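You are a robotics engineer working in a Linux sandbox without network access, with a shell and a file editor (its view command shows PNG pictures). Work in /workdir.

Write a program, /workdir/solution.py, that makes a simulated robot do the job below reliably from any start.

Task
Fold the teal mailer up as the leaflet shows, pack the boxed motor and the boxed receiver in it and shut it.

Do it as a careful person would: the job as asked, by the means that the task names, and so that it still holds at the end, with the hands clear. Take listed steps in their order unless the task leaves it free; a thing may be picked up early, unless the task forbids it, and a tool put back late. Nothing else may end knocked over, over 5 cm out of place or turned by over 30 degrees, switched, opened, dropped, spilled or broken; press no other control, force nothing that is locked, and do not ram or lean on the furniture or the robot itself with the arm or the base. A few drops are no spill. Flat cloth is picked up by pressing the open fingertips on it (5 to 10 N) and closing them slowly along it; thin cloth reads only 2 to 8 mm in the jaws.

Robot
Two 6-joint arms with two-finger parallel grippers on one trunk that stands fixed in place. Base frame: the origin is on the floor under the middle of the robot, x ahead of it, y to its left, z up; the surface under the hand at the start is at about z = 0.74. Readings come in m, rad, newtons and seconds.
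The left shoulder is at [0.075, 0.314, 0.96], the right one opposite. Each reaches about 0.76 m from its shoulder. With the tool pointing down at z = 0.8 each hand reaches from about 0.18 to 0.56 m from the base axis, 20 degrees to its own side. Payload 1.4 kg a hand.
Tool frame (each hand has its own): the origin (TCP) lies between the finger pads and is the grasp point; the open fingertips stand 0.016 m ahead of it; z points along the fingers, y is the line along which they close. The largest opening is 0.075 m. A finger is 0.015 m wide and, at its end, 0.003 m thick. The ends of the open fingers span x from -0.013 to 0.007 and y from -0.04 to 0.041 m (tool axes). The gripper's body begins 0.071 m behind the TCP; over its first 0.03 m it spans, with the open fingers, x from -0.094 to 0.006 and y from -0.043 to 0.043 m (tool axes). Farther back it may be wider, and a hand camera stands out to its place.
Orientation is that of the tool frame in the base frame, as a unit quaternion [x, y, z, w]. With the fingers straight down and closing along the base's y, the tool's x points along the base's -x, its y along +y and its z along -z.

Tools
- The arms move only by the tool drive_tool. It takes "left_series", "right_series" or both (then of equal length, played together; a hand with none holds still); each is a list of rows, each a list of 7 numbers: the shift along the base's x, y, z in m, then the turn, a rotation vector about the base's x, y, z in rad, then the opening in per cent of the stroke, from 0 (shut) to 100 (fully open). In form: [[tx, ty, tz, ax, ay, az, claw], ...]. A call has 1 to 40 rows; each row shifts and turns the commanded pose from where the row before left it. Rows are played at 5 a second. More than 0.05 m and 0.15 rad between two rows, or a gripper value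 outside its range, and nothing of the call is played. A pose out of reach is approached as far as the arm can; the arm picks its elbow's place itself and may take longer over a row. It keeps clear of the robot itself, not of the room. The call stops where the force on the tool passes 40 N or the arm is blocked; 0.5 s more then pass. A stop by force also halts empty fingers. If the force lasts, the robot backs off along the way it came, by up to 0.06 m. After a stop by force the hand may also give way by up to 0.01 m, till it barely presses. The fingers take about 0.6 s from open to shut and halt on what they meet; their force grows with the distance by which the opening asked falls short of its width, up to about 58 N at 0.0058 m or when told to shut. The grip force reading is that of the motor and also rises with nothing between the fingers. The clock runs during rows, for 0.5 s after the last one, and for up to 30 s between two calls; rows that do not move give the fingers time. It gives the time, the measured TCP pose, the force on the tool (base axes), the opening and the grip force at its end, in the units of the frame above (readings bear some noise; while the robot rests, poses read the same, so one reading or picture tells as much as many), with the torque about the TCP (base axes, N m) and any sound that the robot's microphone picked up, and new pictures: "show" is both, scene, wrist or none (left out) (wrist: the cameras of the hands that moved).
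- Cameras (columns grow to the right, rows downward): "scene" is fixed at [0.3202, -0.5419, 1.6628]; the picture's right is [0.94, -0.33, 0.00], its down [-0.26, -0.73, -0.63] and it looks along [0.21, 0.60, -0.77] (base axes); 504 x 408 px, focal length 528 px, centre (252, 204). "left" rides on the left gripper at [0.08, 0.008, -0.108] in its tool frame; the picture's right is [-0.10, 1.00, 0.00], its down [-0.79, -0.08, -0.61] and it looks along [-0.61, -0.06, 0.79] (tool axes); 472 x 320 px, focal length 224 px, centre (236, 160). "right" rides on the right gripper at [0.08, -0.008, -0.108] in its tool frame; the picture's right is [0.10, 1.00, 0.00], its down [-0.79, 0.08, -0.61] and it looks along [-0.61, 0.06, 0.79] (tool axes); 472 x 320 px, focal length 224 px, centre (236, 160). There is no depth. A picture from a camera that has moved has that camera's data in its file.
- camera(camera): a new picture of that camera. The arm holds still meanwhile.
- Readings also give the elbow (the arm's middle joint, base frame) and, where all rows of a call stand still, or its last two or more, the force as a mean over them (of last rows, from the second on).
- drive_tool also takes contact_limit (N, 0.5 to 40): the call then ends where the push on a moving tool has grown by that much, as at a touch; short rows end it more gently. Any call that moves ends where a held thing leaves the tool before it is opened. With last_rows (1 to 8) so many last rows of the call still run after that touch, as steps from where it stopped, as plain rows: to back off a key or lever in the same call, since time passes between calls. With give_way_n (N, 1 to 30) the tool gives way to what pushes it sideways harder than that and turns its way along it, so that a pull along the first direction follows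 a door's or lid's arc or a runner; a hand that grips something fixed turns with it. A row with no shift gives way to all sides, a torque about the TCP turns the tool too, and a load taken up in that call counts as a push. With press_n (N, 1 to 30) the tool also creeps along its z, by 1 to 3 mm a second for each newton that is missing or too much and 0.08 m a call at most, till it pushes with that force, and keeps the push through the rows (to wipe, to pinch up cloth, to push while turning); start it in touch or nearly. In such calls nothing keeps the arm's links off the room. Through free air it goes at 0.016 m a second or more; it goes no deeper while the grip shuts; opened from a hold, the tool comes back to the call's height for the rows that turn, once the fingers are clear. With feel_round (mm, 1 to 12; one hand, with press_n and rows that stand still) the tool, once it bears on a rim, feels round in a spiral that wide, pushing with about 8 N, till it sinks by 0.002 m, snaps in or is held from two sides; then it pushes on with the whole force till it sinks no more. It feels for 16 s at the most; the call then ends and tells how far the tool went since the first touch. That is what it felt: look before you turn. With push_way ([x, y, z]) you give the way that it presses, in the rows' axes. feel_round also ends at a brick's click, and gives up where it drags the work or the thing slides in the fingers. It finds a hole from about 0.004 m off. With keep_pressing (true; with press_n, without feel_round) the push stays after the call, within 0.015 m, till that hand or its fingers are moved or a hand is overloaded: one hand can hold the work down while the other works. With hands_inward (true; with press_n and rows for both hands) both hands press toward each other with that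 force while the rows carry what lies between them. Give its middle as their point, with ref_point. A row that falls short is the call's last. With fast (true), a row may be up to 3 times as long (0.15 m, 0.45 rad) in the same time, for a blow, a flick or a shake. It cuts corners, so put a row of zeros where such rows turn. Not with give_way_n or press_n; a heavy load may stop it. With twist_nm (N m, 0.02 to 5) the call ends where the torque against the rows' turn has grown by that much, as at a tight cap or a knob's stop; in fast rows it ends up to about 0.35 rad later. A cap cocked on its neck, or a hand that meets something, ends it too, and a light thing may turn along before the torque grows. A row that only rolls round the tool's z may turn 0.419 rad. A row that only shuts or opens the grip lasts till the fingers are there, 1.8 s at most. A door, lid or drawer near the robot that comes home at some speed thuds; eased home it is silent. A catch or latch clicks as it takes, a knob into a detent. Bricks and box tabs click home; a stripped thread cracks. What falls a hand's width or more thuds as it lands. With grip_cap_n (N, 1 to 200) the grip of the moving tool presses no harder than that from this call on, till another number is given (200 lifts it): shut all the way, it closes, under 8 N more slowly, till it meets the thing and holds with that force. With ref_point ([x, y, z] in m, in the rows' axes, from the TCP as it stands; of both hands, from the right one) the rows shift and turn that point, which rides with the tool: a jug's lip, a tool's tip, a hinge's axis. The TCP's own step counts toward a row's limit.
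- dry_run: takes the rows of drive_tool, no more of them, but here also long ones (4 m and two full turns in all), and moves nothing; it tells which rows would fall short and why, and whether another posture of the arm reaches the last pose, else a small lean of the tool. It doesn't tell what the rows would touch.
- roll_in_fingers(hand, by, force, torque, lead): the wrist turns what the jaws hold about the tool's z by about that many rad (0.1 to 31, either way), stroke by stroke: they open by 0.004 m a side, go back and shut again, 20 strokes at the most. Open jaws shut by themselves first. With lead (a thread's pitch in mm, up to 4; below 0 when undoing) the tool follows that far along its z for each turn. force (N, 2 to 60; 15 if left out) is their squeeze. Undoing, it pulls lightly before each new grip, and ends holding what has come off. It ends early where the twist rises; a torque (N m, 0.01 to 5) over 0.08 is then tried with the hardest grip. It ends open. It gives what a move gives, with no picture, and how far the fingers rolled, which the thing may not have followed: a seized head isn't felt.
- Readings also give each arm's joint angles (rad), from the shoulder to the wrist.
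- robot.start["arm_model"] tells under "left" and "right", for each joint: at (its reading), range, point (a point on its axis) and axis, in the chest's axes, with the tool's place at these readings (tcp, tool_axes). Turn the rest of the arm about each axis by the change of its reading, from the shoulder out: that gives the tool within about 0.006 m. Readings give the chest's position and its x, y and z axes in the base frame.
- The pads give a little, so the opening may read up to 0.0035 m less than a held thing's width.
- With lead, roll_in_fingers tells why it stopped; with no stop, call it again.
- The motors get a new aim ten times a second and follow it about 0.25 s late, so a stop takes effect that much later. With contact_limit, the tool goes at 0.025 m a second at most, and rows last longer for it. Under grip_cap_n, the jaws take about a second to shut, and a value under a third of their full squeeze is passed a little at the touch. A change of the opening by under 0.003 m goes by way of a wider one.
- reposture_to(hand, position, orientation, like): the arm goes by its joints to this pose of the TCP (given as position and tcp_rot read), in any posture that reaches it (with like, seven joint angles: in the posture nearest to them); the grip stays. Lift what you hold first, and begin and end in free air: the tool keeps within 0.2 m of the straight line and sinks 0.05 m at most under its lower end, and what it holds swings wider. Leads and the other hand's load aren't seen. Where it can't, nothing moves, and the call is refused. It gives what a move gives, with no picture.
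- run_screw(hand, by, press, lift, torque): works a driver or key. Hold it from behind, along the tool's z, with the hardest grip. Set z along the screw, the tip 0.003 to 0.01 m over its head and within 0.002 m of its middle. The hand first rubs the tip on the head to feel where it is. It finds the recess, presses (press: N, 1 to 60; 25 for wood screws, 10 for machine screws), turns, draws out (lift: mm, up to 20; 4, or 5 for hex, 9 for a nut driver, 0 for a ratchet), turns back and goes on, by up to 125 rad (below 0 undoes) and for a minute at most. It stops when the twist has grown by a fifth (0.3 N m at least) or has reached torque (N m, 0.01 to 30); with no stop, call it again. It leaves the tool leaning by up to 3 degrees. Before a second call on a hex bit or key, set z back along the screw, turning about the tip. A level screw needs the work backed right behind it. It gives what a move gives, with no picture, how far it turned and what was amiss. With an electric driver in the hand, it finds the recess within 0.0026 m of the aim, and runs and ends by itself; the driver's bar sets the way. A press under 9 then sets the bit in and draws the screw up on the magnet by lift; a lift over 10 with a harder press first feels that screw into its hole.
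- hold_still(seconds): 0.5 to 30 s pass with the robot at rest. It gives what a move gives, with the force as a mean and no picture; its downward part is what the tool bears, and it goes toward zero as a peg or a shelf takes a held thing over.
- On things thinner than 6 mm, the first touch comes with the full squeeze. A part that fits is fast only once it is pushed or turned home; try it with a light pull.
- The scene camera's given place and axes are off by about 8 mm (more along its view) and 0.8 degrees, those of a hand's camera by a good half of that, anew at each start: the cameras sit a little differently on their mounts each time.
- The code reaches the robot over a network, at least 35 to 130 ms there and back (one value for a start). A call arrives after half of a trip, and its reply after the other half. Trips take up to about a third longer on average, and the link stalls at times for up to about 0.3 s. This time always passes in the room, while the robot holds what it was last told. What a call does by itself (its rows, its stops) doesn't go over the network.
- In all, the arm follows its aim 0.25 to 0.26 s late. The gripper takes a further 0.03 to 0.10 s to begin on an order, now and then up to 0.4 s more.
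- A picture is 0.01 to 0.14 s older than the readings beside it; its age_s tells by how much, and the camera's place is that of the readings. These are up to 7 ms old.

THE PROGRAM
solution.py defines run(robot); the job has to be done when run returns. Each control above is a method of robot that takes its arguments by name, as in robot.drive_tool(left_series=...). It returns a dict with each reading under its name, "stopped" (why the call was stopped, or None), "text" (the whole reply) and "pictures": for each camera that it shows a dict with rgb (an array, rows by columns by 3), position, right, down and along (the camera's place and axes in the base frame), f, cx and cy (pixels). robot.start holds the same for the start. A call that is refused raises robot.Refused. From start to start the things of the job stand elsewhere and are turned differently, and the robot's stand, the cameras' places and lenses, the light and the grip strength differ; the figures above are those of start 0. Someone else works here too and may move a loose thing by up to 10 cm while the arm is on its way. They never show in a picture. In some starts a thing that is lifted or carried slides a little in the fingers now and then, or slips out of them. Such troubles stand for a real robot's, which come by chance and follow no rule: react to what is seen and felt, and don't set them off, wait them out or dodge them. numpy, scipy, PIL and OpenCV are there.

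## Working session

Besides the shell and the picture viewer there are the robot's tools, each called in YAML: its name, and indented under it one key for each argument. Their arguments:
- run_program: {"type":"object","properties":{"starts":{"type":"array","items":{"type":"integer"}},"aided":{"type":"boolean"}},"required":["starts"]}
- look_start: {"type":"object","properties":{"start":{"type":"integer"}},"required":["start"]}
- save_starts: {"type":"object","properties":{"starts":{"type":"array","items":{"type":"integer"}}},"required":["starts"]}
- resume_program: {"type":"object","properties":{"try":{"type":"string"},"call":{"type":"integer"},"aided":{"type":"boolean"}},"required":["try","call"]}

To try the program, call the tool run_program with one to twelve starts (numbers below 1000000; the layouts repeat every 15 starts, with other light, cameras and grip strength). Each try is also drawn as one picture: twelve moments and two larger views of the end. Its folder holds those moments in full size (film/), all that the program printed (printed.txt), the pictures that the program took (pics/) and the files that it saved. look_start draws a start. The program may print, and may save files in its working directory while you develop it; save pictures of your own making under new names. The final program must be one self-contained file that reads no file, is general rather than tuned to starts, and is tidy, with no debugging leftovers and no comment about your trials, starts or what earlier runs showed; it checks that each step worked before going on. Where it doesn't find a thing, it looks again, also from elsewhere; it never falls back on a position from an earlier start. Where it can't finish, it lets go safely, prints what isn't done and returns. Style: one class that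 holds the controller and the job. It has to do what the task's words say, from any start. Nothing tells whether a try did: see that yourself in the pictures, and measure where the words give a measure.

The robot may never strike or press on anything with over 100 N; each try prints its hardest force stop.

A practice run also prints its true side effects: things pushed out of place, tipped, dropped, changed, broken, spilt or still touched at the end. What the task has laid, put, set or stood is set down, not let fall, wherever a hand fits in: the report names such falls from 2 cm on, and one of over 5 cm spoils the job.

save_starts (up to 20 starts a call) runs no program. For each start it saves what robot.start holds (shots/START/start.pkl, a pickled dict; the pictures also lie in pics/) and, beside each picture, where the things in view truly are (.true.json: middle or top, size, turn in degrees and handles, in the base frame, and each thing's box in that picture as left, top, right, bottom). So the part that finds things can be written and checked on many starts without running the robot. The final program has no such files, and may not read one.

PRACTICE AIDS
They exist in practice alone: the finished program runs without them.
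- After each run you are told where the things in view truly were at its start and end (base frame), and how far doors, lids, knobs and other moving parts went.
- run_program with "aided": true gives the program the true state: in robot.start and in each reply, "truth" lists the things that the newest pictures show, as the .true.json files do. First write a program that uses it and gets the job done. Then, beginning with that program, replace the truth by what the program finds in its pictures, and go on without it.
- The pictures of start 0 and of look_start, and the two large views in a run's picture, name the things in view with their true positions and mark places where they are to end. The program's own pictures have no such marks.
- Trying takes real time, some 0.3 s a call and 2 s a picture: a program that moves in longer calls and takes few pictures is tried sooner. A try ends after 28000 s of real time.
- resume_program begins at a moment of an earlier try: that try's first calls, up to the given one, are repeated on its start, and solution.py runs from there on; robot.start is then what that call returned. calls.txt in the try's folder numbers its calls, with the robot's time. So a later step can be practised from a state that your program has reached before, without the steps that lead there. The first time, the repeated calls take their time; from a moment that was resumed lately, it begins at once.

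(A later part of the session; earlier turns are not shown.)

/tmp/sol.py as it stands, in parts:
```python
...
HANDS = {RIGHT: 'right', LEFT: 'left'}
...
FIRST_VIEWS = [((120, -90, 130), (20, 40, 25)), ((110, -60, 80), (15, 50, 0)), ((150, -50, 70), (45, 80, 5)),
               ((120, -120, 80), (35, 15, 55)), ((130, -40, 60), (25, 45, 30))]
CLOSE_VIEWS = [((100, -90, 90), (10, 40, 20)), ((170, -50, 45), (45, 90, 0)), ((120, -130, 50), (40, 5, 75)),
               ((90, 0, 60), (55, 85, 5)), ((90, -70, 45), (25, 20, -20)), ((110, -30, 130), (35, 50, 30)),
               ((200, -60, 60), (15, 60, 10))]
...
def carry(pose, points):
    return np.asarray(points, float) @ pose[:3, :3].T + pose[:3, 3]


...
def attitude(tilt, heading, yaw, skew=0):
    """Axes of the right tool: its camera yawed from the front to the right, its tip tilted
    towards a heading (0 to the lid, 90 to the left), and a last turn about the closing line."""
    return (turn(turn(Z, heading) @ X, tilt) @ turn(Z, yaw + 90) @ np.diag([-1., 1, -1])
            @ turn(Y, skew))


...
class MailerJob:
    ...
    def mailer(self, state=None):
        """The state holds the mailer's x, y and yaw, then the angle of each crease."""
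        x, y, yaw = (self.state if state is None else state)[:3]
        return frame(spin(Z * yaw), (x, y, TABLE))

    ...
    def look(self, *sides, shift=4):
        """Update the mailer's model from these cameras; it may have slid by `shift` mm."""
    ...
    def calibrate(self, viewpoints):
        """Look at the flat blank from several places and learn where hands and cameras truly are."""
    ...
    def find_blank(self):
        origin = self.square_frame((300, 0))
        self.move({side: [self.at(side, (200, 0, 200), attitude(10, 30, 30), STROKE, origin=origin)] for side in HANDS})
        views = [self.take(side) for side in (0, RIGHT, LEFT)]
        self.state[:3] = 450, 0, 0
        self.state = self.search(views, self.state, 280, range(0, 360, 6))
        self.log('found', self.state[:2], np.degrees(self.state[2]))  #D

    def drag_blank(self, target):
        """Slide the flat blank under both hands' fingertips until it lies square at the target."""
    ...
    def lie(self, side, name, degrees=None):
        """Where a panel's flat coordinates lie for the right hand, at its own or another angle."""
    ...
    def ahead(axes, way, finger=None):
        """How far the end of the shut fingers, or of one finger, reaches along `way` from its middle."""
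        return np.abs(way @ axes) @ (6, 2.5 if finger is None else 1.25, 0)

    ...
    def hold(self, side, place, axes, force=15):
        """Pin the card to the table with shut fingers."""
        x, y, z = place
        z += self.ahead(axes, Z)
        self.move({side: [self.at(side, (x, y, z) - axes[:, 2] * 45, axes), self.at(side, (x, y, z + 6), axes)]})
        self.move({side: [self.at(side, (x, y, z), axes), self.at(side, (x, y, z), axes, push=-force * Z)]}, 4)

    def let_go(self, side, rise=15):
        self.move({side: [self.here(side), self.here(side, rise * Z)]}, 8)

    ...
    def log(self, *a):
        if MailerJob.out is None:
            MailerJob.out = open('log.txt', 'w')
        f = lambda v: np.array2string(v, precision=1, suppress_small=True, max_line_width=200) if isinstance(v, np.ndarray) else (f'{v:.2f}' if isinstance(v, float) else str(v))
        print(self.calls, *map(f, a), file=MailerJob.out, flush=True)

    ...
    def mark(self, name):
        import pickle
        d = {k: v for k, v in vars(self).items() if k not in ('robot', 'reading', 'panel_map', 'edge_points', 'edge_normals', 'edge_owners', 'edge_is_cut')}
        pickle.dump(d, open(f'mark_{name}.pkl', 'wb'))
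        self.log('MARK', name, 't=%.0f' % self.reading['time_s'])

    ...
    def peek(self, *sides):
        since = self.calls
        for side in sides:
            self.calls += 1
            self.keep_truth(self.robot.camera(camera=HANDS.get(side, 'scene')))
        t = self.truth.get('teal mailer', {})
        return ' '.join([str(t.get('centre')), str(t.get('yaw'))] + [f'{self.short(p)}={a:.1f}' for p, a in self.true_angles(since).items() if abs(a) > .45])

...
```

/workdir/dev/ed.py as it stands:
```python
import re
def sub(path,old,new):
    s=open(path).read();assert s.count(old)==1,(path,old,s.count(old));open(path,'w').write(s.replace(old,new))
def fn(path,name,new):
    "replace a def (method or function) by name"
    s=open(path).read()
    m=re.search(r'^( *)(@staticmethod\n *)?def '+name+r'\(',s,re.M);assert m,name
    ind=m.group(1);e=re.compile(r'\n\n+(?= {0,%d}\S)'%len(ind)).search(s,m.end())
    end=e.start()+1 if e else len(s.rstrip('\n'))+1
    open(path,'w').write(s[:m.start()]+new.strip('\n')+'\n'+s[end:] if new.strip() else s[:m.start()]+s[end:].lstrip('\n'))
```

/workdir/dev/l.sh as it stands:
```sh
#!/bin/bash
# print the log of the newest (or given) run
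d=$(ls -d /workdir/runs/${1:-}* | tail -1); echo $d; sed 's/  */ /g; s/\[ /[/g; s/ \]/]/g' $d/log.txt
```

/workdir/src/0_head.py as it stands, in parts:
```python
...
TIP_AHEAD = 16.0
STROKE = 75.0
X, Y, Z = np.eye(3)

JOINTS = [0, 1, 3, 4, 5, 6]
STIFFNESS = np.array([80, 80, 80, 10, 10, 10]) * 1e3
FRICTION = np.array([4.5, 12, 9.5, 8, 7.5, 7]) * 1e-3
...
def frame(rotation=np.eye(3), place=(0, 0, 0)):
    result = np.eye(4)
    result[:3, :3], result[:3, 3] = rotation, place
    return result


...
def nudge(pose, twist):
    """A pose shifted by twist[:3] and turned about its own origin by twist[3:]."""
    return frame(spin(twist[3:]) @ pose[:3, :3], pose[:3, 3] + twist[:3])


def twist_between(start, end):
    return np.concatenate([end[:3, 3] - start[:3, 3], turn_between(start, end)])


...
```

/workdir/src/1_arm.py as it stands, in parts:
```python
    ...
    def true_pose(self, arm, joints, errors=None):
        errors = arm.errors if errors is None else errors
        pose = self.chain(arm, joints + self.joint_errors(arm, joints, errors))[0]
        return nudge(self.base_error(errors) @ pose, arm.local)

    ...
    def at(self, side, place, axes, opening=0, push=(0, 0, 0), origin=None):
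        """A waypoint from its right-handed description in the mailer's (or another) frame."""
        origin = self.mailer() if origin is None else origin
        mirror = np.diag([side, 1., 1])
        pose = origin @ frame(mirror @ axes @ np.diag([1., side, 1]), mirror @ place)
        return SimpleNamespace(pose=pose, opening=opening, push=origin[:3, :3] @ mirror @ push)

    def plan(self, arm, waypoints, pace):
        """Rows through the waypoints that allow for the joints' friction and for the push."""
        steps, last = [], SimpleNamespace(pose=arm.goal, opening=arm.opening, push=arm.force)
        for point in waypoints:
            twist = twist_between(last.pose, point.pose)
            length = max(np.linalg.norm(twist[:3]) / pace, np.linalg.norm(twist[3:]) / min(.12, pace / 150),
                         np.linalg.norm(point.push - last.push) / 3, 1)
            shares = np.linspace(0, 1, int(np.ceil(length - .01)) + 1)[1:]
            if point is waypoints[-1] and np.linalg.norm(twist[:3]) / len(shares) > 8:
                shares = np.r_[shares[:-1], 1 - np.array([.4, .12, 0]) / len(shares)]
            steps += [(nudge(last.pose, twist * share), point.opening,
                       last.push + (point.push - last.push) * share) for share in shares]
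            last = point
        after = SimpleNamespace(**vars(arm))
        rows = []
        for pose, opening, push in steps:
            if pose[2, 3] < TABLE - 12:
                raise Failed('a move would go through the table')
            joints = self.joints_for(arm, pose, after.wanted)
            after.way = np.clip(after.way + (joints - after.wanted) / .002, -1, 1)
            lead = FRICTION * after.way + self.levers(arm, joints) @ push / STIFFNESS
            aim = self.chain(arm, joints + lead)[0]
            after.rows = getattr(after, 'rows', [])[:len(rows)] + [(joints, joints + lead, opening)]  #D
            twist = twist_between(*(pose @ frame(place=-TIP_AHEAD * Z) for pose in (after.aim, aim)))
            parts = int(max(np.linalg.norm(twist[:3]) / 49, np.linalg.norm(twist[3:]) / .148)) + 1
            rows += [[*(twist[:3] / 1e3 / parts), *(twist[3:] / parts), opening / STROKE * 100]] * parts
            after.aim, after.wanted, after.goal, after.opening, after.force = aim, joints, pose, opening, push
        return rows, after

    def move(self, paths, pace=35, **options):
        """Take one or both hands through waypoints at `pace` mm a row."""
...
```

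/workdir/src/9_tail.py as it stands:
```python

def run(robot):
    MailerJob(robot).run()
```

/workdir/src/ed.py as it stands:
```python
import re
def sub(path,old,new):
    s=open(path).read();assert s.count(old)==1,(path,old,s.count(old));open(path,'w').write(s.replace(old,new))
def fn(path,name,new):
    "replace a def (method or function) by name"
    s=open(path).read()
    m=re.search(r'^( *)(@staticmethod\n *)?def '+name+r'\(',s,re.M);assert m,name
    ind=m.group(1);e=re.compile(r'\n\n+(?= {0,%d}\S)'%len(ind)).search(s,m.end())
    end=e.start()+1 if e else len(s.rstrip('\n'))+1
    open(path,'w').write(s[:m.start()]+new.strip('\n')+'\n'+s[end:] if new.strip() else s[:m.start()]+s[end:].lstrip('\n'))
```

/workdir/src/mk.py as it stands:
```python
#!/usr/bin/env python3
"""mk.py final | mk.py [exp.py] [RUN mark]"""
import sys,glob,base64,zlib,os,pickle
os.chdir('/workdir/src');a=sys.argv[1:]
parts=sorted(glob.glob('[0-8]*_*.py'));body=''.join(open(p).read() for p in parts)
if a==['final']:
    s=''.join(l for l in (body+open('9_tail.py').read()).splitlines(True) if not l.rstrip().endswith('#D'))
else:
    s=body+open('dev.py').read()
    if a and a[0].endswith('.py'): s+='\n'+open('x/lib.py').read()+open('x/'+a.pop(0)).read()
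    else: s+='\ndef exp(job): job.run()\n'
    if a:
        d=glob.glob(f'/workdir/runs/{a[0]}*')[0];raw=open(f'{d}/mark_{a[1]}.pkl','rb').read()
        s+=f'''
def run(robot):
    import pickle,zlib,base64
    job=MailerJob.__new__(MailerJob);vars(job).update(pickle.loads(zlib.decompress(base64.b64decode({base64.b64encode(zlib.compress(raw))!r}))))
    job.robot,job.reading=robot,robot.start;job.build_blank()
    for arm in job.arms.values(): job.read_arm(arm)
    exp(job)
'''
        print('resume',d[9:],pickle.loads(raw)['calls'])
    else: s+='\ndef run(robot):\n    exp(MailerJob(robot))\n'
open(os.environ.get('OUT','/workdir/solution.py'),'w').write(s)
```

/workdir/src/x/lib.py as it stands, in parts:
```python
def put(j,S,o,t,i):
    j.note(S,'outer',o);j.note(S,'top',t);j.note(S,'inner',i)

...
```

```bash
cd /workdir; dev/l.sh
```

```text
/workdir/runs/050_start3
116 none [0.2 -1.2 -0.4] [-2.3 -0. 1.7]
116 none [0.9 -0.4 0.3] [-3.2 -1.1 -6.7]
116 tiny y 4.8 [0.6 -0.4 1.6] [1.8 1.6 2.5]
116 tiny rot 32 [-1.4 1.1 -2.3] [-0.7 -4.6 28.]
116 20 zero calls [0.7 0.4 -1.3] [1.2 8.2 -3.2]
116 20 small calls [-0.4 -1.2 3.1] [1.4 -4.3 1.9]
116 12 big calls [0.6 1.5 -0.4] [1.7 -0.3 2.3]
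116 3 mixed calls [-1.8 -3.8 2.1] [-6.9 9.1 -4.2]
```

```bash
cd /workdir/src; python3 - <<'E'
from ed import *
sub('1_arm.py',"""            twist = twist_between(*(pose @ frame(place=-TIP_AHEAD * Z) for pose in (after.aim, aim)))
            parts = int(max(np.linalg.norm(twist[:3]) / 49, np.linalg.norm(twist[3:]) / .148)) + 1
            rows += [[*(twist[:3] / 1e3 / parts), *(twist[3:] / parts), opening / STROKE * 100]] * parts
            after.aim, after.wanted, after.goal, after.opening, after.force = aim, joints, pose, opening, push
""","""            tcp = after.aim @ TCP
            twist = twist_between(tcp, aim @ TCP)
            parts = int(max(np.linalg.norm(twist[:3]) / 49, np.linalg.norm(twist[3:]) / .148)) + 1
            row = np.round(twist / ROW_UNITS / parts, 4)
            rows += [[*row, opening / STROKE * 100]] * parts
            after.aim = nudge(tcp, row * ROW_UNITS * parts) @ np.linalg.inv(TCP)
            after.wanted, after.goal, after.opening, after.force = joints, pose, opening, push
""")
sub('0_head.py',"X, Y, Z = np.eye(3)\n","X, Y, Z = np.eye(3)\nTCP = np.eye(4) - TIP_AHEAD * np.outer(np.eye(4)[2], np.eye(4)[3])\nROW_UNITS = np.array([1e3, 1e3, 1e3, 1, 1, 1])  # the robot takes rows to four decimals of m and rad\n")
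E
sed -n '/^def exp/,/^def run/p' ../runs/016_start3/solution.py | cut -c1-200; ../dev/l.sh 016 | cut -c1-150 | grep -v ' [rl] \[' | head -50
```

```text
def exp(j):
    j.find_blank();j.calibrate(FIRST_VIEWS);j.mark('cal1')
    j.drag_blank((400,0));j.calibrate(CLOSE_VIEWS);j.mark('cal2')

def run(robot):
/workdir/runs/016_start3
4 found [462. -40.] 264.00
6 sight 1 0.95 300.00 [2.3 18.9 1.6] [-73.5 18. -35.9]
7 sight -1 0.99 285.00 [10.4 -10.9 -7.4] [15.6 22.4 8.5]
7 solved [0.1 0.1 0.2] 0.23 [445.5 -36.5] 264.47
9 sight 1 0.99 202.00 [0.1 0.9 -0.5] [-6.4 3.9 -0.8]
10 sight -1 0.99 207.00 [-0.6 -1.2 1.4] [2.3 -3.9 -4.2]
10 solved [0.5 0.6 0.7] 0.32 [442.4 -35.2] 264.65
12 sight 1 0.98 244.00 [0.6 -0.6 -0.4] [-0.4 6.3 0.8]
13 sight -1 0.98 255.00 [0.3 -3.3 4.2] [-7.7 -5.5 5.2]
15 sight 1 0.98 235.00 [-1. -0.6 -1.4] [2.1 2.6 -3.8]
16 sight -1 0.99 232.00 [2.1 -1. -3.3] [10.3 7.7 -9.2]
18 sight 1 0.98 216.00 [-0.3 0.4 0.8] [1.4 2. -1.1]
19 sight -1 0.97 214.00 [-0.8 -1.3 0.7] [2.8 1.3 -8.8]
19 tips 1 [304.8 135.8 188.1 124.5]
19 tips -1 [298.5 128.2 173.1 139.5]
19 solved [0.8 1.8 2.] 0.51 [441.7 -36.] 264.22
20 scene [-1.6 -14.1 -11.4] [3.4 13.1 2.]
20 MARK cal1 t=18
27 LOOK [1, -1] 0.98/502 [409.8 -12.2] -93.9 d [9.8 -12.2] 
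34 LOOK [1, -1] 0.98/492 [402.7 -1.5] -91.3 d [2.7 -1.5] 
36 sight 1 0.89 203.00 [0.6 -1.1 0.4] [2.4 -3.1 -1.9]
37 sight -1 0.96 268.00 [-0.3 1.3 0.4] [-1.3 0.6 2.8]
37 solved [1. 1.7 1.9] 0.52 [402.4 -1.9] 268.59
39 sight 1 0.98 209.00 [-0.1 0. -0.4] [2.5 -3.5 -0.3]
40 sight -1 0.97 224.00 [-0.3 3.2 1.1] [-3.3 -3.4 0.4]
40 solved [1. 1.7 2.] 0.53 [402.5 -1.3] 268.65
42 sight 1 0.99 161.00 [-0.5 0.1 0.3] [-1. -1.7 1.6]
43 sight -1 0.98 176.00 [0.2 -0.1 -0.1] [-1.5 -3.3 -4.3]
45 sight 1 0.99 162.00 [-1.1 -1.1 -0.3] [-2.5 2.6 -3.6]
46 sight -1 1.00 163.00 [-0.8 0.9 0.2] [4.2 0.6 1.1]
48 sight 1 0.99 177.00 [-0.2 -0.7 0.3] [1.8 4.1 -2.4]
49 sight -1 0.95 184.00 [-0.2 1.4 0.1] [-9.2 -2.7 -4.4]
51 sight 1 0.97 232.00 [-1.8 0. 0.3] [-3.8 0.5 -1.1]
52 sight -1 0.97 234.00 [-1.7 -0.3 0.1] [2.1 -2.4 -2.]
54 sight 1 0.98 191.00 [-0.6 1.7 -0.1] [4.3 -2.9 2.]
55 sight -1 0.98 216.00 [-0.6 -1.6 0.8] [-4.8 -2.3 0.5]
55 solved [1.2 2. 2.2] 0.57 [400.8 0.] 268.86
56 scene [-5.6 -19.9 -12.3] [8.9 12.5 5.]
56 MARK cal2 t=64
```

```bash
cd /workdir/src; cat > x/a.py <<'E'
def trial(self, side, y, att, slide, force, down, opening, dx):
    axes=attitude(*att)
    lower = axes[:, 1] * -np.sign(axes[2, 1]) * (opening / 2 + 1.25)
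    offset = X * self.ahead(axes, X, 1) + Z * self.ahead(axes, Z, 1) - lower
    def go(pace, *steps):
        path = []
        for angles, gap, rise, inward, up in steps:
            put(self,side,*angles)
            path.append(self.at(side, carry(self.lie(side,'inner'), (200+3*(y==0)+dx,y,0)) + offset + gap * X + rise * Z, axes, opening, up * Z - inward * X))
        self.move({side: path}, pace)
        arm=self.arms[side]
        return (self.true_pose(arm, arm.joints)[:3, 3] - arm.goal[:3, 3]) @ self.mailer()[:3, :3]*(side,1,1)
    F=(0,0,0)
    go(35, (F, 12, 20, 0, 0), (F, 7, 6, 0, 0))
    go(4, (F, 7, 0, 0, 0), (F, 7, 0, 0, -down))
    a=go(3, (F, 0, 0, 2.5, -down), (F, 0, 0, slide, -down+.5))
    b=go(4, (F, 0, 0, force, -1), (F, 0, 0, force, 0),((3,1,1),0,0,force,.3),((6,6,6),0,0,force,.3),((9,9,8),0,0,force,0))
    self.log('T',side,y,*att,slide,force,down,opening,dx,'|',*a,*b,int(b[0]>-force*2.2-.5))
    go(15, ((3,2,2),0,0,0,0),((3,2,2),20,0,0,0))

def exp(j):
    j.verbose=False;rng=np.random.default_rng(int(j.reading['left_position'][0]*1e4));c=lambda *a:a[rng.integers(len(a))]
    j.find_blank();j.calibrate(FIRST_VIEWS)
    j.drag_blank((400,0));j.calibrate(CLOSE_VIEWS);j.mark('cal2')
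    for S in HANDS:
        j.hold(-S,(30,-10,3),attitude(40,85,10),14)
        j.move({S:[j.at(S,(186,-15,40),attitude(8,90,-12,-18),50),j.at(S,(184,-15,12),attitude(8,90,-12,-18),50)]});j.look(S)
        for k in range(18):
            trial(j,S,c(-20,0),(c(5,9,14),90,c(0,-12),c(-8,-18,-30)),c(3.5,4.5,5.5),c(1.8,2.5,3.2),c(2.5,4),c(35,50),0)
        j.log(j.peek(S))
        j.move({S:[j.at(S,(200,-20,100),attitude(20,80,0))]});j.let_go(-S,50);j.move({-S:[j.at(-S,(200,-20,100),attitude(20,80,0))]})
E
./mk.py a.py
```

```text
(no output)
```

run_program:
  starts: [3,11]
  aided: true

```text
start 3: the program crashed; ended at 372 s after 221 calls; force stops 1, the hardest at 40 N; side effects: mb box is still touched; picture: runs/051_start3/film.png
truly, at the start (base frame, m): teal mailer middle [0.452, -0.034, 0.741], turned -96.0 degrees; boxed motor middle [0.39, 0.242, 0.75], turned 45.0 degrees; teal mailer inside top [0.456, -0.034, 0.743], turned -96.0 degrees; boxed receiver middle [0.404, -0.3, 0.748], turned 23.0 degrees; teal mailer right front ear middle [0.371, -0.125, 0.741], turned to -0.0 degrees (shut 90.0, open 0.0); teal mailer right inner wall middle [0.434, -0.208, 0.741], turned to -0.0 degrees (shut 90.0, open 0.0); teal mailer right wall top middle [0.437, -0.177, 0.741], turned to -0.0 degrees (shut 90.0, open 0.0); teal mailer right outer wall middle [0.441, -0.145, 0.741], turned to -0.0 degrees (shut 90.0, open 0.0); teal mailer left front ear middle [0.39, 0.072, 0.741], turned to -0.0 degrees (shut 90.0, open 0.0); teal mailer front wall middle [0.379, -0.026, 0.741], turned to 0.0 degrees (shut 90.0, open 0.0); teal mailer right back ear middle [0.513, -0.139, 0.741], turned to 0.0 degrees (shut 90.0, open 0.0); teal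 mailer left outer wall middle [0.462, 0.078, 0.741], turned to -0.0 degrees (shut 90.0, open 0.0); teal mailer left wall top middle [0.466, 0.11, 0.741], turned to -0.0 degrees (shut 90.0, open 0.0); teal mailer left inner wall middle [0.469, 0.14, 0.741], turned to -0.0 degrees (shut 90.0, open 0.0); teal mailer back wall middle [0.524, -0.041, 0.741], turned to -0.0 degrees (shut 90.0, open 0.0); teal mailer right lid wing middle [0.586, -0.14, 0.741], turned to 0.0 degrees (shut 90.0, open 0.0)
truly, at the end (base frame, m): teal mailer middle [0.413, -0.001, 0.742], turned -90.0 degrees; boxed motor middle [0.391, 0.271, 0.75], turned 48.0 degrees; teal mailer inside top [0.417, -0.001, 0.743], turned -90.0 degrees; boxed receiver middle [0.404, -0.3, 0.748], turned 23.0 degrees; teal mailer left inner wall middle [0.415, 0.174, 0.743], turned to 1.0 degrees (shut 90.0, open 0.0); teal mailer left wall top middle [0.415, 0.143, 0.742], turned to 0.9 degrees (shut 90.0, open 0.0); teal mailer right outer wall middle [0.413, -0.113, 0.742], turned to 0.1 degrees (shut 90.0, open 0.0); teal mailer front wall middle [0.341, 0.0, 0.742], turned to 0.1 degrees (shut 90.0, open 0.0); teal mailer right front ear middle [0.341, -0.099, 0.742], turned to 0.0 degrees (shut 90.0, open 0.0); teal mailer left outer wall middle [0.414, 0.111, 0.742], turned to 0.0 degrees (shut 90.0, open 0.0); teal mailer back wall middle [0.487, -0.001, 0.742], turned to 0.0 degrees (shut 90.0, open 0.0); teal mailer right back ear middle [0.484, -0.1, 0.742], turned to 0.0 degrees (shut 90.0, open 0.0); teal mailer left front ear middle [0.343, 0.099, 0.742], turned to 0.0 degrees (shut 90.0, open 0.0); teal mailer right wall top middle [0.412, -0.145, 0.742], turned to 0.7 degrees (shut 90.0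, open 0.0); teal mailer right inner wall middle [0.412, -0.176, 0.742], turned to 0.8 degrees (shut 90.0, open 0.0); teal mailer left back ear middle [0.486, 0.098, 0.742], turned to 0.3 degrees (shut 90.0, open 0.0)
truly, parts that move: teal mailer right front ear turns from 90 (shut) to 0 (open) degrees: -0 at the start, -0 to -0 on the way, 0 at the end; teal mailer right inner wall turns from 90 (shut) to 0 (open) degrees: -0 at the start, -0 to 7.8 on the way, 0.8 at the end; teal mailer right wall top turns from 90 (shut) to 0 (open) degrees: -0 at the start, -0.1 to 8.5 on the way, 0.7 at the end; teal mailer right outer wall turns from 90 (shut) to 0 (open) degrees: -0 at the start, -0 to 10.5 on the way, 0.1 at the end; teal mailer left front ear turns from 90 (shut) to 0 (open) degrees: -0 at the start, -0 to -0 on the way, 0 at the end; teal mailer front wall turns from 90 (shut) to 0 (open) degrees: 0 at the start, 0 to 0.2 on the way, 0.1 at the end; teal mailer right back ear turns from 90 (shut) to 0 (open) degrees: 0 at the start, 0 to 0.1 on the way, 0 at the end; teal mailer left outer wall turns from 90 (shut) to 0 (open) degrees: -0 at the start, -0 to 10.4 on the way, 0 at the end
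Traceback (most recent call last):
  File "solution.py", line 1059, in run
    exp(MailerJob(robot))
    ~~~^^^^^^^^^^^^^^^^^^
  File "solution.py", line 1054, in exp
    trial(j,S,c(-20,0),(c(5,9,14),90,c(0,-12),c(-8,-18,-30)),c(3.5,4.5,5.5),c(1.8,2.5,3.2),c(2.5,4),c(35,50),0)
    ~~~~~^^^^^^^^^^^^^^^^^^^^^^^^^^^^^^^^^^^^^^^^^^^^^^^^^^^^^^^^^^^^^^^^^^^^^^^^^^^^^^^^^^^^^^^^^^^^^^^^^^^^^^
  File "solution.py", line 1041, in trial
    a=go(3, (F, 0, 0, 2.5, -down), (F, 0, 0, slide, -down+.5))
  File "solution.py", line 1035, in go
    self.move({side: path}, pace)
    ~~~~~~~~~^^^^^^^^^^^^^^^^^^^^
  File "solution.py", line 307, in move
    raise Failed('an arm was stopped on its way')
<run_path>.Failed: an arm was stopped on its way

start 11: the program ran to its end; ended at 443 s after 252 calls; force stops 0; side effects: none; picture: runs/051_start11/film.png
truly, at the start (base frame, m): teal mailer middle [0.485, -0.05, 0.741], turned -88.0 degrees; boxed motor middle [0.521, 0.229, 0.75], turned -107.0 degrees; teal mailer inside top [0.489, -0.05, 0.743], turned -88.0 degrees; boxed receiver middle [0.601, -0.247, 0.748], turned -136.0 degrees; stubby aerial middle [0.418, 0.51, 0.761], turned -90.0 degrees; pink drone battery middle [0.42, 0.42, 0.753], turned -93.0 degrees; red thumb nut middle [0.416, -0.503, 0.747], turned -90.0 degrees; red thumb nut middle [0.416, -0.555, 0.747], turned -90.0 degrees; purple thumb nut middle [0.418, 0.563, 0.748], turned -90.0 degrees; guard post middle [0.49, -0.515, 0.784], turned -90.0 degrees; guard post middle [0.49, -0.56, 0.784], turned -90.0 degrees; brass spacer block middle [0.416, -0.635, 0.746], turned -87.0 degrees; guard post middle [0.49, -0.605, 0.784], turned -90.0 degrees; yellow push-on propeller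 middle [0.548, 0.408, 0.748], turned -39.0 degrees; red push-on propeller middle [0.548, 0.533, 0.748], turned -70.0 degrees; top plate middle [0.418, 0.725, 0.746], turned -88.0 degrees
truly, at the end (base frame, m): teal mailer middle [0.406, -0.017, 0.741], turned -90.0 degrees; boxed motor middle [0.521, 0.229, 0.75], turned -107.0 degrees; teal mailer inside top [0.41, -0.017, 0.743], turned -90.0 degrees; boxed receiver middle [0.601, -0.247, 0.748], turned -136.0 degrees; teal mailer left inner wall middle [0.406, 0.158, 0.743], turned to 1.1 degrees (shut 90.0, open 0.0); teal mailer right inner wall middle [0.407, -0.192, 0.743], turned to 0.9 degrees (shut 90.0, open 0.0); teal mailer left wall top middle [0.406, 0.127, 0.742], turned to 1.0 degrees (shut 90.0, open 0.0); teal mailer right wall top middle [0.407, -0.161, 0.742], turned to 0.8 degrees (shut 90.0, open 0.0); teal mailer left outer wall middle [0.406, 0.095, 0.742], turned to 0.3 degrees (shut 90.0, open 0.0); teal mailer right outer wall middle [0.407, -0.129, 0.742], turned to 0.1 degrees (shut 90.0, open 0.0); teal mailer left front ear middle [0.335, 0.082, 0.742], turned to 0.0 degrees (shut 90.0, open 0.0); teal mailer right front ear middle [0.335, -0.116, 0.742], turned to 0.0 degrees (shut 90.0, open 0.0); teal mailer right back ear middle [0.478, -0.116, 0.742], turned to 0.0 degrees (shut 90.0, open 0.0); teal mailer left back ear middle [0.477, 0.082, 0.742], turned to 0.0 degrees (shut 90.0, open 0.0); teal mailer right lid wing middle [0.551, -0.109, 0.742], turned to 0.0 degrees (shut 90.0, open 0.0); teal mailer left lid wing middle [0.55, 0.076, 0.742], turned to 0.1 degrees (shut 90.0, open 0.0)
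truly, parts that move: teal mailer right front ear turns from 90 (shut) to 0 (open) degrees: -0 at the start, -0 to -0 on the way, 0 at the end; teal mailer front wall turns from 90 (shut) to 0 (open) degrees: 0 at the start, 0 to 0.2 on the way, 0.2 at the end; teal mailer left front ear turns from 90 (shut) to 0 (open) degrees: -0 at the start, -0 to -0 on the way, 0 at the end; teal mailer left inner wall turns from 90 (shut) to 0 (open) degrees: -0 at the start, -0 to 7.7 on the way, 1.1 at the end; teal mailer right wall top turns from 90 (shut) to 0 (open) degrees: -0 at the start, -0.1 to 8.8 on the way, 0.8 at the end; teal mailer right outer wall turns from 90 (shut) to 0 (open) degrees: -0 at the start, -0 to 11 on the way, 0.1 at the end; teal mailer right inner wall turns from 90 (shut) to 0 (open) degrees: -0 at the start, -0 to 8.1 on the way, 0.9 at the end; teal mailer left wall top turns from 90 (shut) to 0 (open) degrees: -0 at the start, -0.1 to 8.4 on the way, 1 at the end
```

```bash
cd /workdir; for s in 3 11; do grep -E ' T |LOOK' runs/051_start$s/log.txt | cut -d' ' -f3- | sed -E 's/(\.[0-9])[0-9]/\1/g; s/ 90 / /; s/ 0 \|/ |/' | paste - - ; done
```

```text
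[1, -1] 0.9/501 [406.8 -11. ] -91.9 d [  6.8 -11. ] 	[1, -1] 0.9/494 [402.3  -2.5] -90.6 d [ 2.3 -2.5] 
[1] 0.9/95 [399.7  -1.1] -90.1 d [-1.2  0.2] 	1 -20 5 0 -30 5.5 2.5 4 35 | -1.1 -3.4 0.3 -0.1 -2.5 -1.7 1
1 0 5 0 -30 4.5 2.5 2.5 50 | -1.8 -4.1 0.5 -0.5 -3.3 -2.0 1	1 -20 5 0 -30 4.5 1.8 4 35 | -1.9 -2.9 0.3 -2.3 -2.5 -0.8 1
1 0 5 -12 -8 3.5 1.8 2.5 50 | -0.5 -3.3 0.5 -0.8 -3.0 -0.8 1	1 -20 5 -12 -18 4.5 1.8 4 35 | -1.3 -2.4 0.7 -3.1 -1.9 -0.2 1
1 0 9 -12 -18 5.5 2.5 2.5 50 | -2.7 -4.1 0.7 -1.1 -3.7 -1.8 1	1 0 14 0 -8 3.5 1.8 4 35 | 6.0 -3.4 0.0 -0.9 -0.3 -0.9 1
1 -20 5 -12 -30 3.5 3.2 2.5 35 | -0.5 -3.0 0.7 -1.2 -2.2 0.5 1	1 0 9 -12 -8 4.5 3.2 2.5 35 | -2.9 -4.4 1.0 -2.5 -3.8 -0.4 1
1 0 14 0 -18 4.5 1.8 4 50 | 3.4 -2.5 0.3 -1.0 -0.8 -0.7 1	1 -20 5 -12 -30 4.5 3.2 4 50 | -1.8 -2.7 0.1 -1.4 -2.0 -0.7 1
1 -20 14 -12 -18 4.5 1.8 2.5 50 | -2.7 -2.1 1.0 -0.8 -1.9 -1.3 1	1 -20 5 -12 -8 4.5 3.2 4 50 | 3.4 -6.8 -0.0 -1.4 -4.9 -0.6 1
1 0 5 0 -18 3.5 1.8 4 35 | 1.4 -2.5 0.4 -7.0 2.7 1.7 0	1 -20 9 0 -18 3.5 2.5 4 35 | 5.1 -1.2 0.5 -1.1 -1.9 -0.7 1
1 0 9 -12 -18 5.5 3.2 4 35 | 4.6 -3.2 0.3 -2.6 -2.4 -1.0 1	1 0 9 -12 -30 3.5 1.8 2.5 50 | -0.5 -4.1 0.5 -0.4 -2.6 -1.4 1
1 -20 5 0 -18 3.5 1.8 2.5 35 | -2.3 -3.0 0.8 -0.7 -2.7 -0.8 1	[-1] 0.9/108 [399.5  -1.6] -90.6 d [-0.2 -0.5] 
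-1 0 9 0 -30 3.5 3.2 4 35 | 2.3 2.3 0.6 -1.9 1.8 0.7 1	-1 -20 5 0 -8 3.5 1.8 4 50 | 5.0 -2.7 0.0 -0.2 -2.2 -1.2 1
-1 0 14 -12 -18 3.5 1.8 4 35 | -0.0 -2.5 0.8 -0.7 -0.3 -1.2 1	-1 -20 9 -12 -30 4.5 2.5 4 35 | 3.7 -1.7 0.4 -1.3 0.0 -0.2 1
-1 0 9 -12 -8 4.5 1.8 2.5 35 | -3.3 -3.0 1.0 -0.9 -2.1 -0.9 1	-1 -20 5 -12 -30 5.5 2.5 4 35 | -2.4 -2.4 0.8 -0.5 -1.8 -0.5 1
-1 -20 9 0 -30 4.5 3.2 2.5 50 | -2.4 -3.9 1.2 -1.1 -3.5 -1.9 1	-1 0 9 -12 -30 5.5 2.5 4 35 | -3.0 -3.9 0.9 -1.4 -2.9 -1.8 1
-1 -20 5 0 -8 4.5 1.8 4 50 | -0.5 -3.7 0.6 -1.0 -1.4 -1.6 1	-1 0 14 0 -18 5.5 2.5 2.5 50 | -3.2 -2.3 1.6 -1.8 -1.8 -0.2 1
-1 -20 14 -12 -18 5.5 2.5 2.5 35 | -3.4 -1.2 1.4 -1.7 -1.1 -0.0 1	-1 0 9 0 -18 5.5 3.2 2.5 50 | -3.5 -2.3 1.5 -2.1 -1.7 -0.4 1
[1, -1] 0.9/516 [418.2  -8.3] -86.0 d [18.2 -8.3] 	[1, -1] 0.9/510 [406.   -4.1] -87.3 d [ 6.  -4.1] 
[1] 0.9/93 [403.7  -2.5] -87.0 d [-1.   0.6] 	1 0 5 0 -18 5.5 2.5 4 35 | -2.1 -2.3 0.7 -10.7 0.8 1.3 0
1 -20 14 0 -18 4.5 1.8 2.5 50 | -2.0 -2.2 0.4 -5.3 1.3 1.1 0	1 -20 5 0 -18 5.5 1.8 2.5 50 | -2.0 -3.1 0.5 -0.1 -2.3 -1.8 1
1 0 14 0 -8 5.5 1.8 2.5 35 | -2.5 -2.0 0.9 -0.5 -1.8 -1.5 1	1 0 9 0 -30 3.5 2.5 4 35 | 3.5 -3.8 0.0 -0.7 -2.4 -1.5 1
1 -20 9 -12 -30 5.5 2.5 2.5 35 | -1.9 -2.9 0.3 -0.8 -2.5 -1.2 1	1 -20 14 -12 -8 5.5 2.5 2.5 50 | -2.5 -2.4 0.5 -0.9 -2.3 -1.3 1
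1 0 14 0 -18 3.5 2.5 4 35 | 3.0 -2.2 0.4 -1.1 -1.1 -0.8 1	1 0 5 0 -18 3.5 3.2 2.5 50 | -1.5 -2.3 0.2 -1.5 -2.2 -0.3 1
1 0 5 -12 -30 3.5 2.5 4 50 | 1.5 -2.2 -0.1 -0.4 -1.6 -0.9 1	1 -20 5 0 -8 3.5 3.2 4 35 | -0.6 -3.9 0.2 -11.9 -1.3 0.8 0
1 -20 14 -12 -18 4.5 1.8 2.5 50 | -2.1 -3.4 0.7 -5.3 0.1 0.9 0	1 -20 14 -12 -18 5.5 1.8 4 50 | -2.3 -2.0 0.5 -0.2 -1.7 -2.0 1
1 0 14 0 -30 4.5 3.2 2.5 50 | -2.2 -2.5 0.8 -2.3 -2.0 -0.0 1	1 -20 5 0 -30 4.5 1.8 2.5 50 | -1.9 -3.3 0.1 -1.0 -2.5 -0.6 1
1 -20 14 0 -8 4.5 3.2 4 35 | -2.5 -3.3 0.6 -2.0 -3.3 -0.1 1	1 0 5 -12 -18 4.5 3.2 4 35 | -1.7 -2.8 0.3 -14.1 1.6 2.3 0
1 -20 14 -12 -18 4.5 2.5 2.5 50 | -2.3 -1.7 0.5 -1.9 -1.4 -1.0 1	[-1] 0.9/101 [403.6  -3.6] -87.4 d [-0.1 -1.1] 
-1 0 14 0 -8 5.5 1.8 4 50 | -2.8 -2.8 1.2 -6.2 2.0 0.6 0	-1 0 5 0 -8 3.5 2.5 2.5 35 | -2.2 -1.9 1.4 -9.9 3.1 0.9 0
-1 -20 14 -12 -18 5.5 3.2 2.5 35 | -2.5 -1.1 1.2 -1.0 -1.5 -0.9 1	-1 0 9 -12 -30 3.5 2.5 2.5 35 | -2.1 -3.4 0.6 -0.9 -2.7 -1.6 1
-1 0 5 0 -30 4.5 3.2 4 35 | -2.2 -3.2 0.8 -16.8 5.3 5.9 0	-1 0 5 -12 -30 4.5 3.2 4 50 | -0.5 -1.8 0.7 -1.0 -0.6 -0.2 1
-1 0 9 -12 -8 5.5 3.2 2.5 35 | -3.5 -1.9 1.5 -2.2 -1.7 -0.6 1	-1 0 5 0 -30 4.5 2.5 4 50 | 0.0 -3.4 0.2 -0.5 -1.7 -0.8 1
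-1 0 9 0 -30 4.5 1.8 2.5 35 | -2.7 -2.4 1.0 -0.5 -1.2 -0.9 1	-1 0 9 0 -8 5.5 3.2 4 50 | -3.2 -4.8 1.0 -1.6 -4.4 -1.4 1
-1 0 14 -12 -30 3.5 2.5 4 50 | 5.0 -2.0 -0.0 -1.0 -1.7 -0.6 1	-1 0 5 -12 -30 3.5 2.5 4 35 | -1.0 -2.9 0.6 -13.9 4.3 3.6 0
-1 -20 9 -12 -30 3.5 2.5 4 50 | 5.5 -2.1 -0.3 -0.8 -1.2 -0.4 1	-1 0 5 0 -18 3.5 2.5 2.5 50 | -1.7 -5.3 0.9 -12.5 3.3 3.8 0
-1 0 5 -12 -30 4.5 1.8 4 35 | -2.7 -4.0 0.8 -9.0 3.9 2.5 0	-1 -20 14 0 -18 3.5 2.5 4 35 | -1.5 -4.2 0.9 -0.5 -3.0 -1.3 1
-1 0 5 0 -18 3.5 1.8 2.5 50 | -1.9 -3.2 1.3 -0.2 -2.4 -1.0 1	-1 -20 9 0 -30 5.5 1.8 4 35 | -2.4 -3.7 0.8 0.1 -2.0 -1.4 1
```

```bash
cd /workdir; ls; ls src x dev
```

```text
dev
pics
runs
shots
solution.py
src
start0
dev:
a1.py
a2.py
a3.py
a4.py
a5.py
a6.py
a7.py
a8.py
arm.py
d1.py
d2.py
d3.py
d4.py
d5.py
d6.py
des.py
e1.py
e2.py
e3.py
e4.py
e5.py
e6.py
e7.py
ed.py
fits.pkl
kin.py
l.sh
lib0.py
lib1.py
mk.sh
mont.py
o1.py
o2.py
opt.py
poses.pkl
sim.py
t1.py
util.py
v.py

src:
0_head.py
1_arm.py
2_see.py
3_cal.py
4_lay.py
5_tools.py
9_tail.py
dev.py
ed.py
mk.py
x
```

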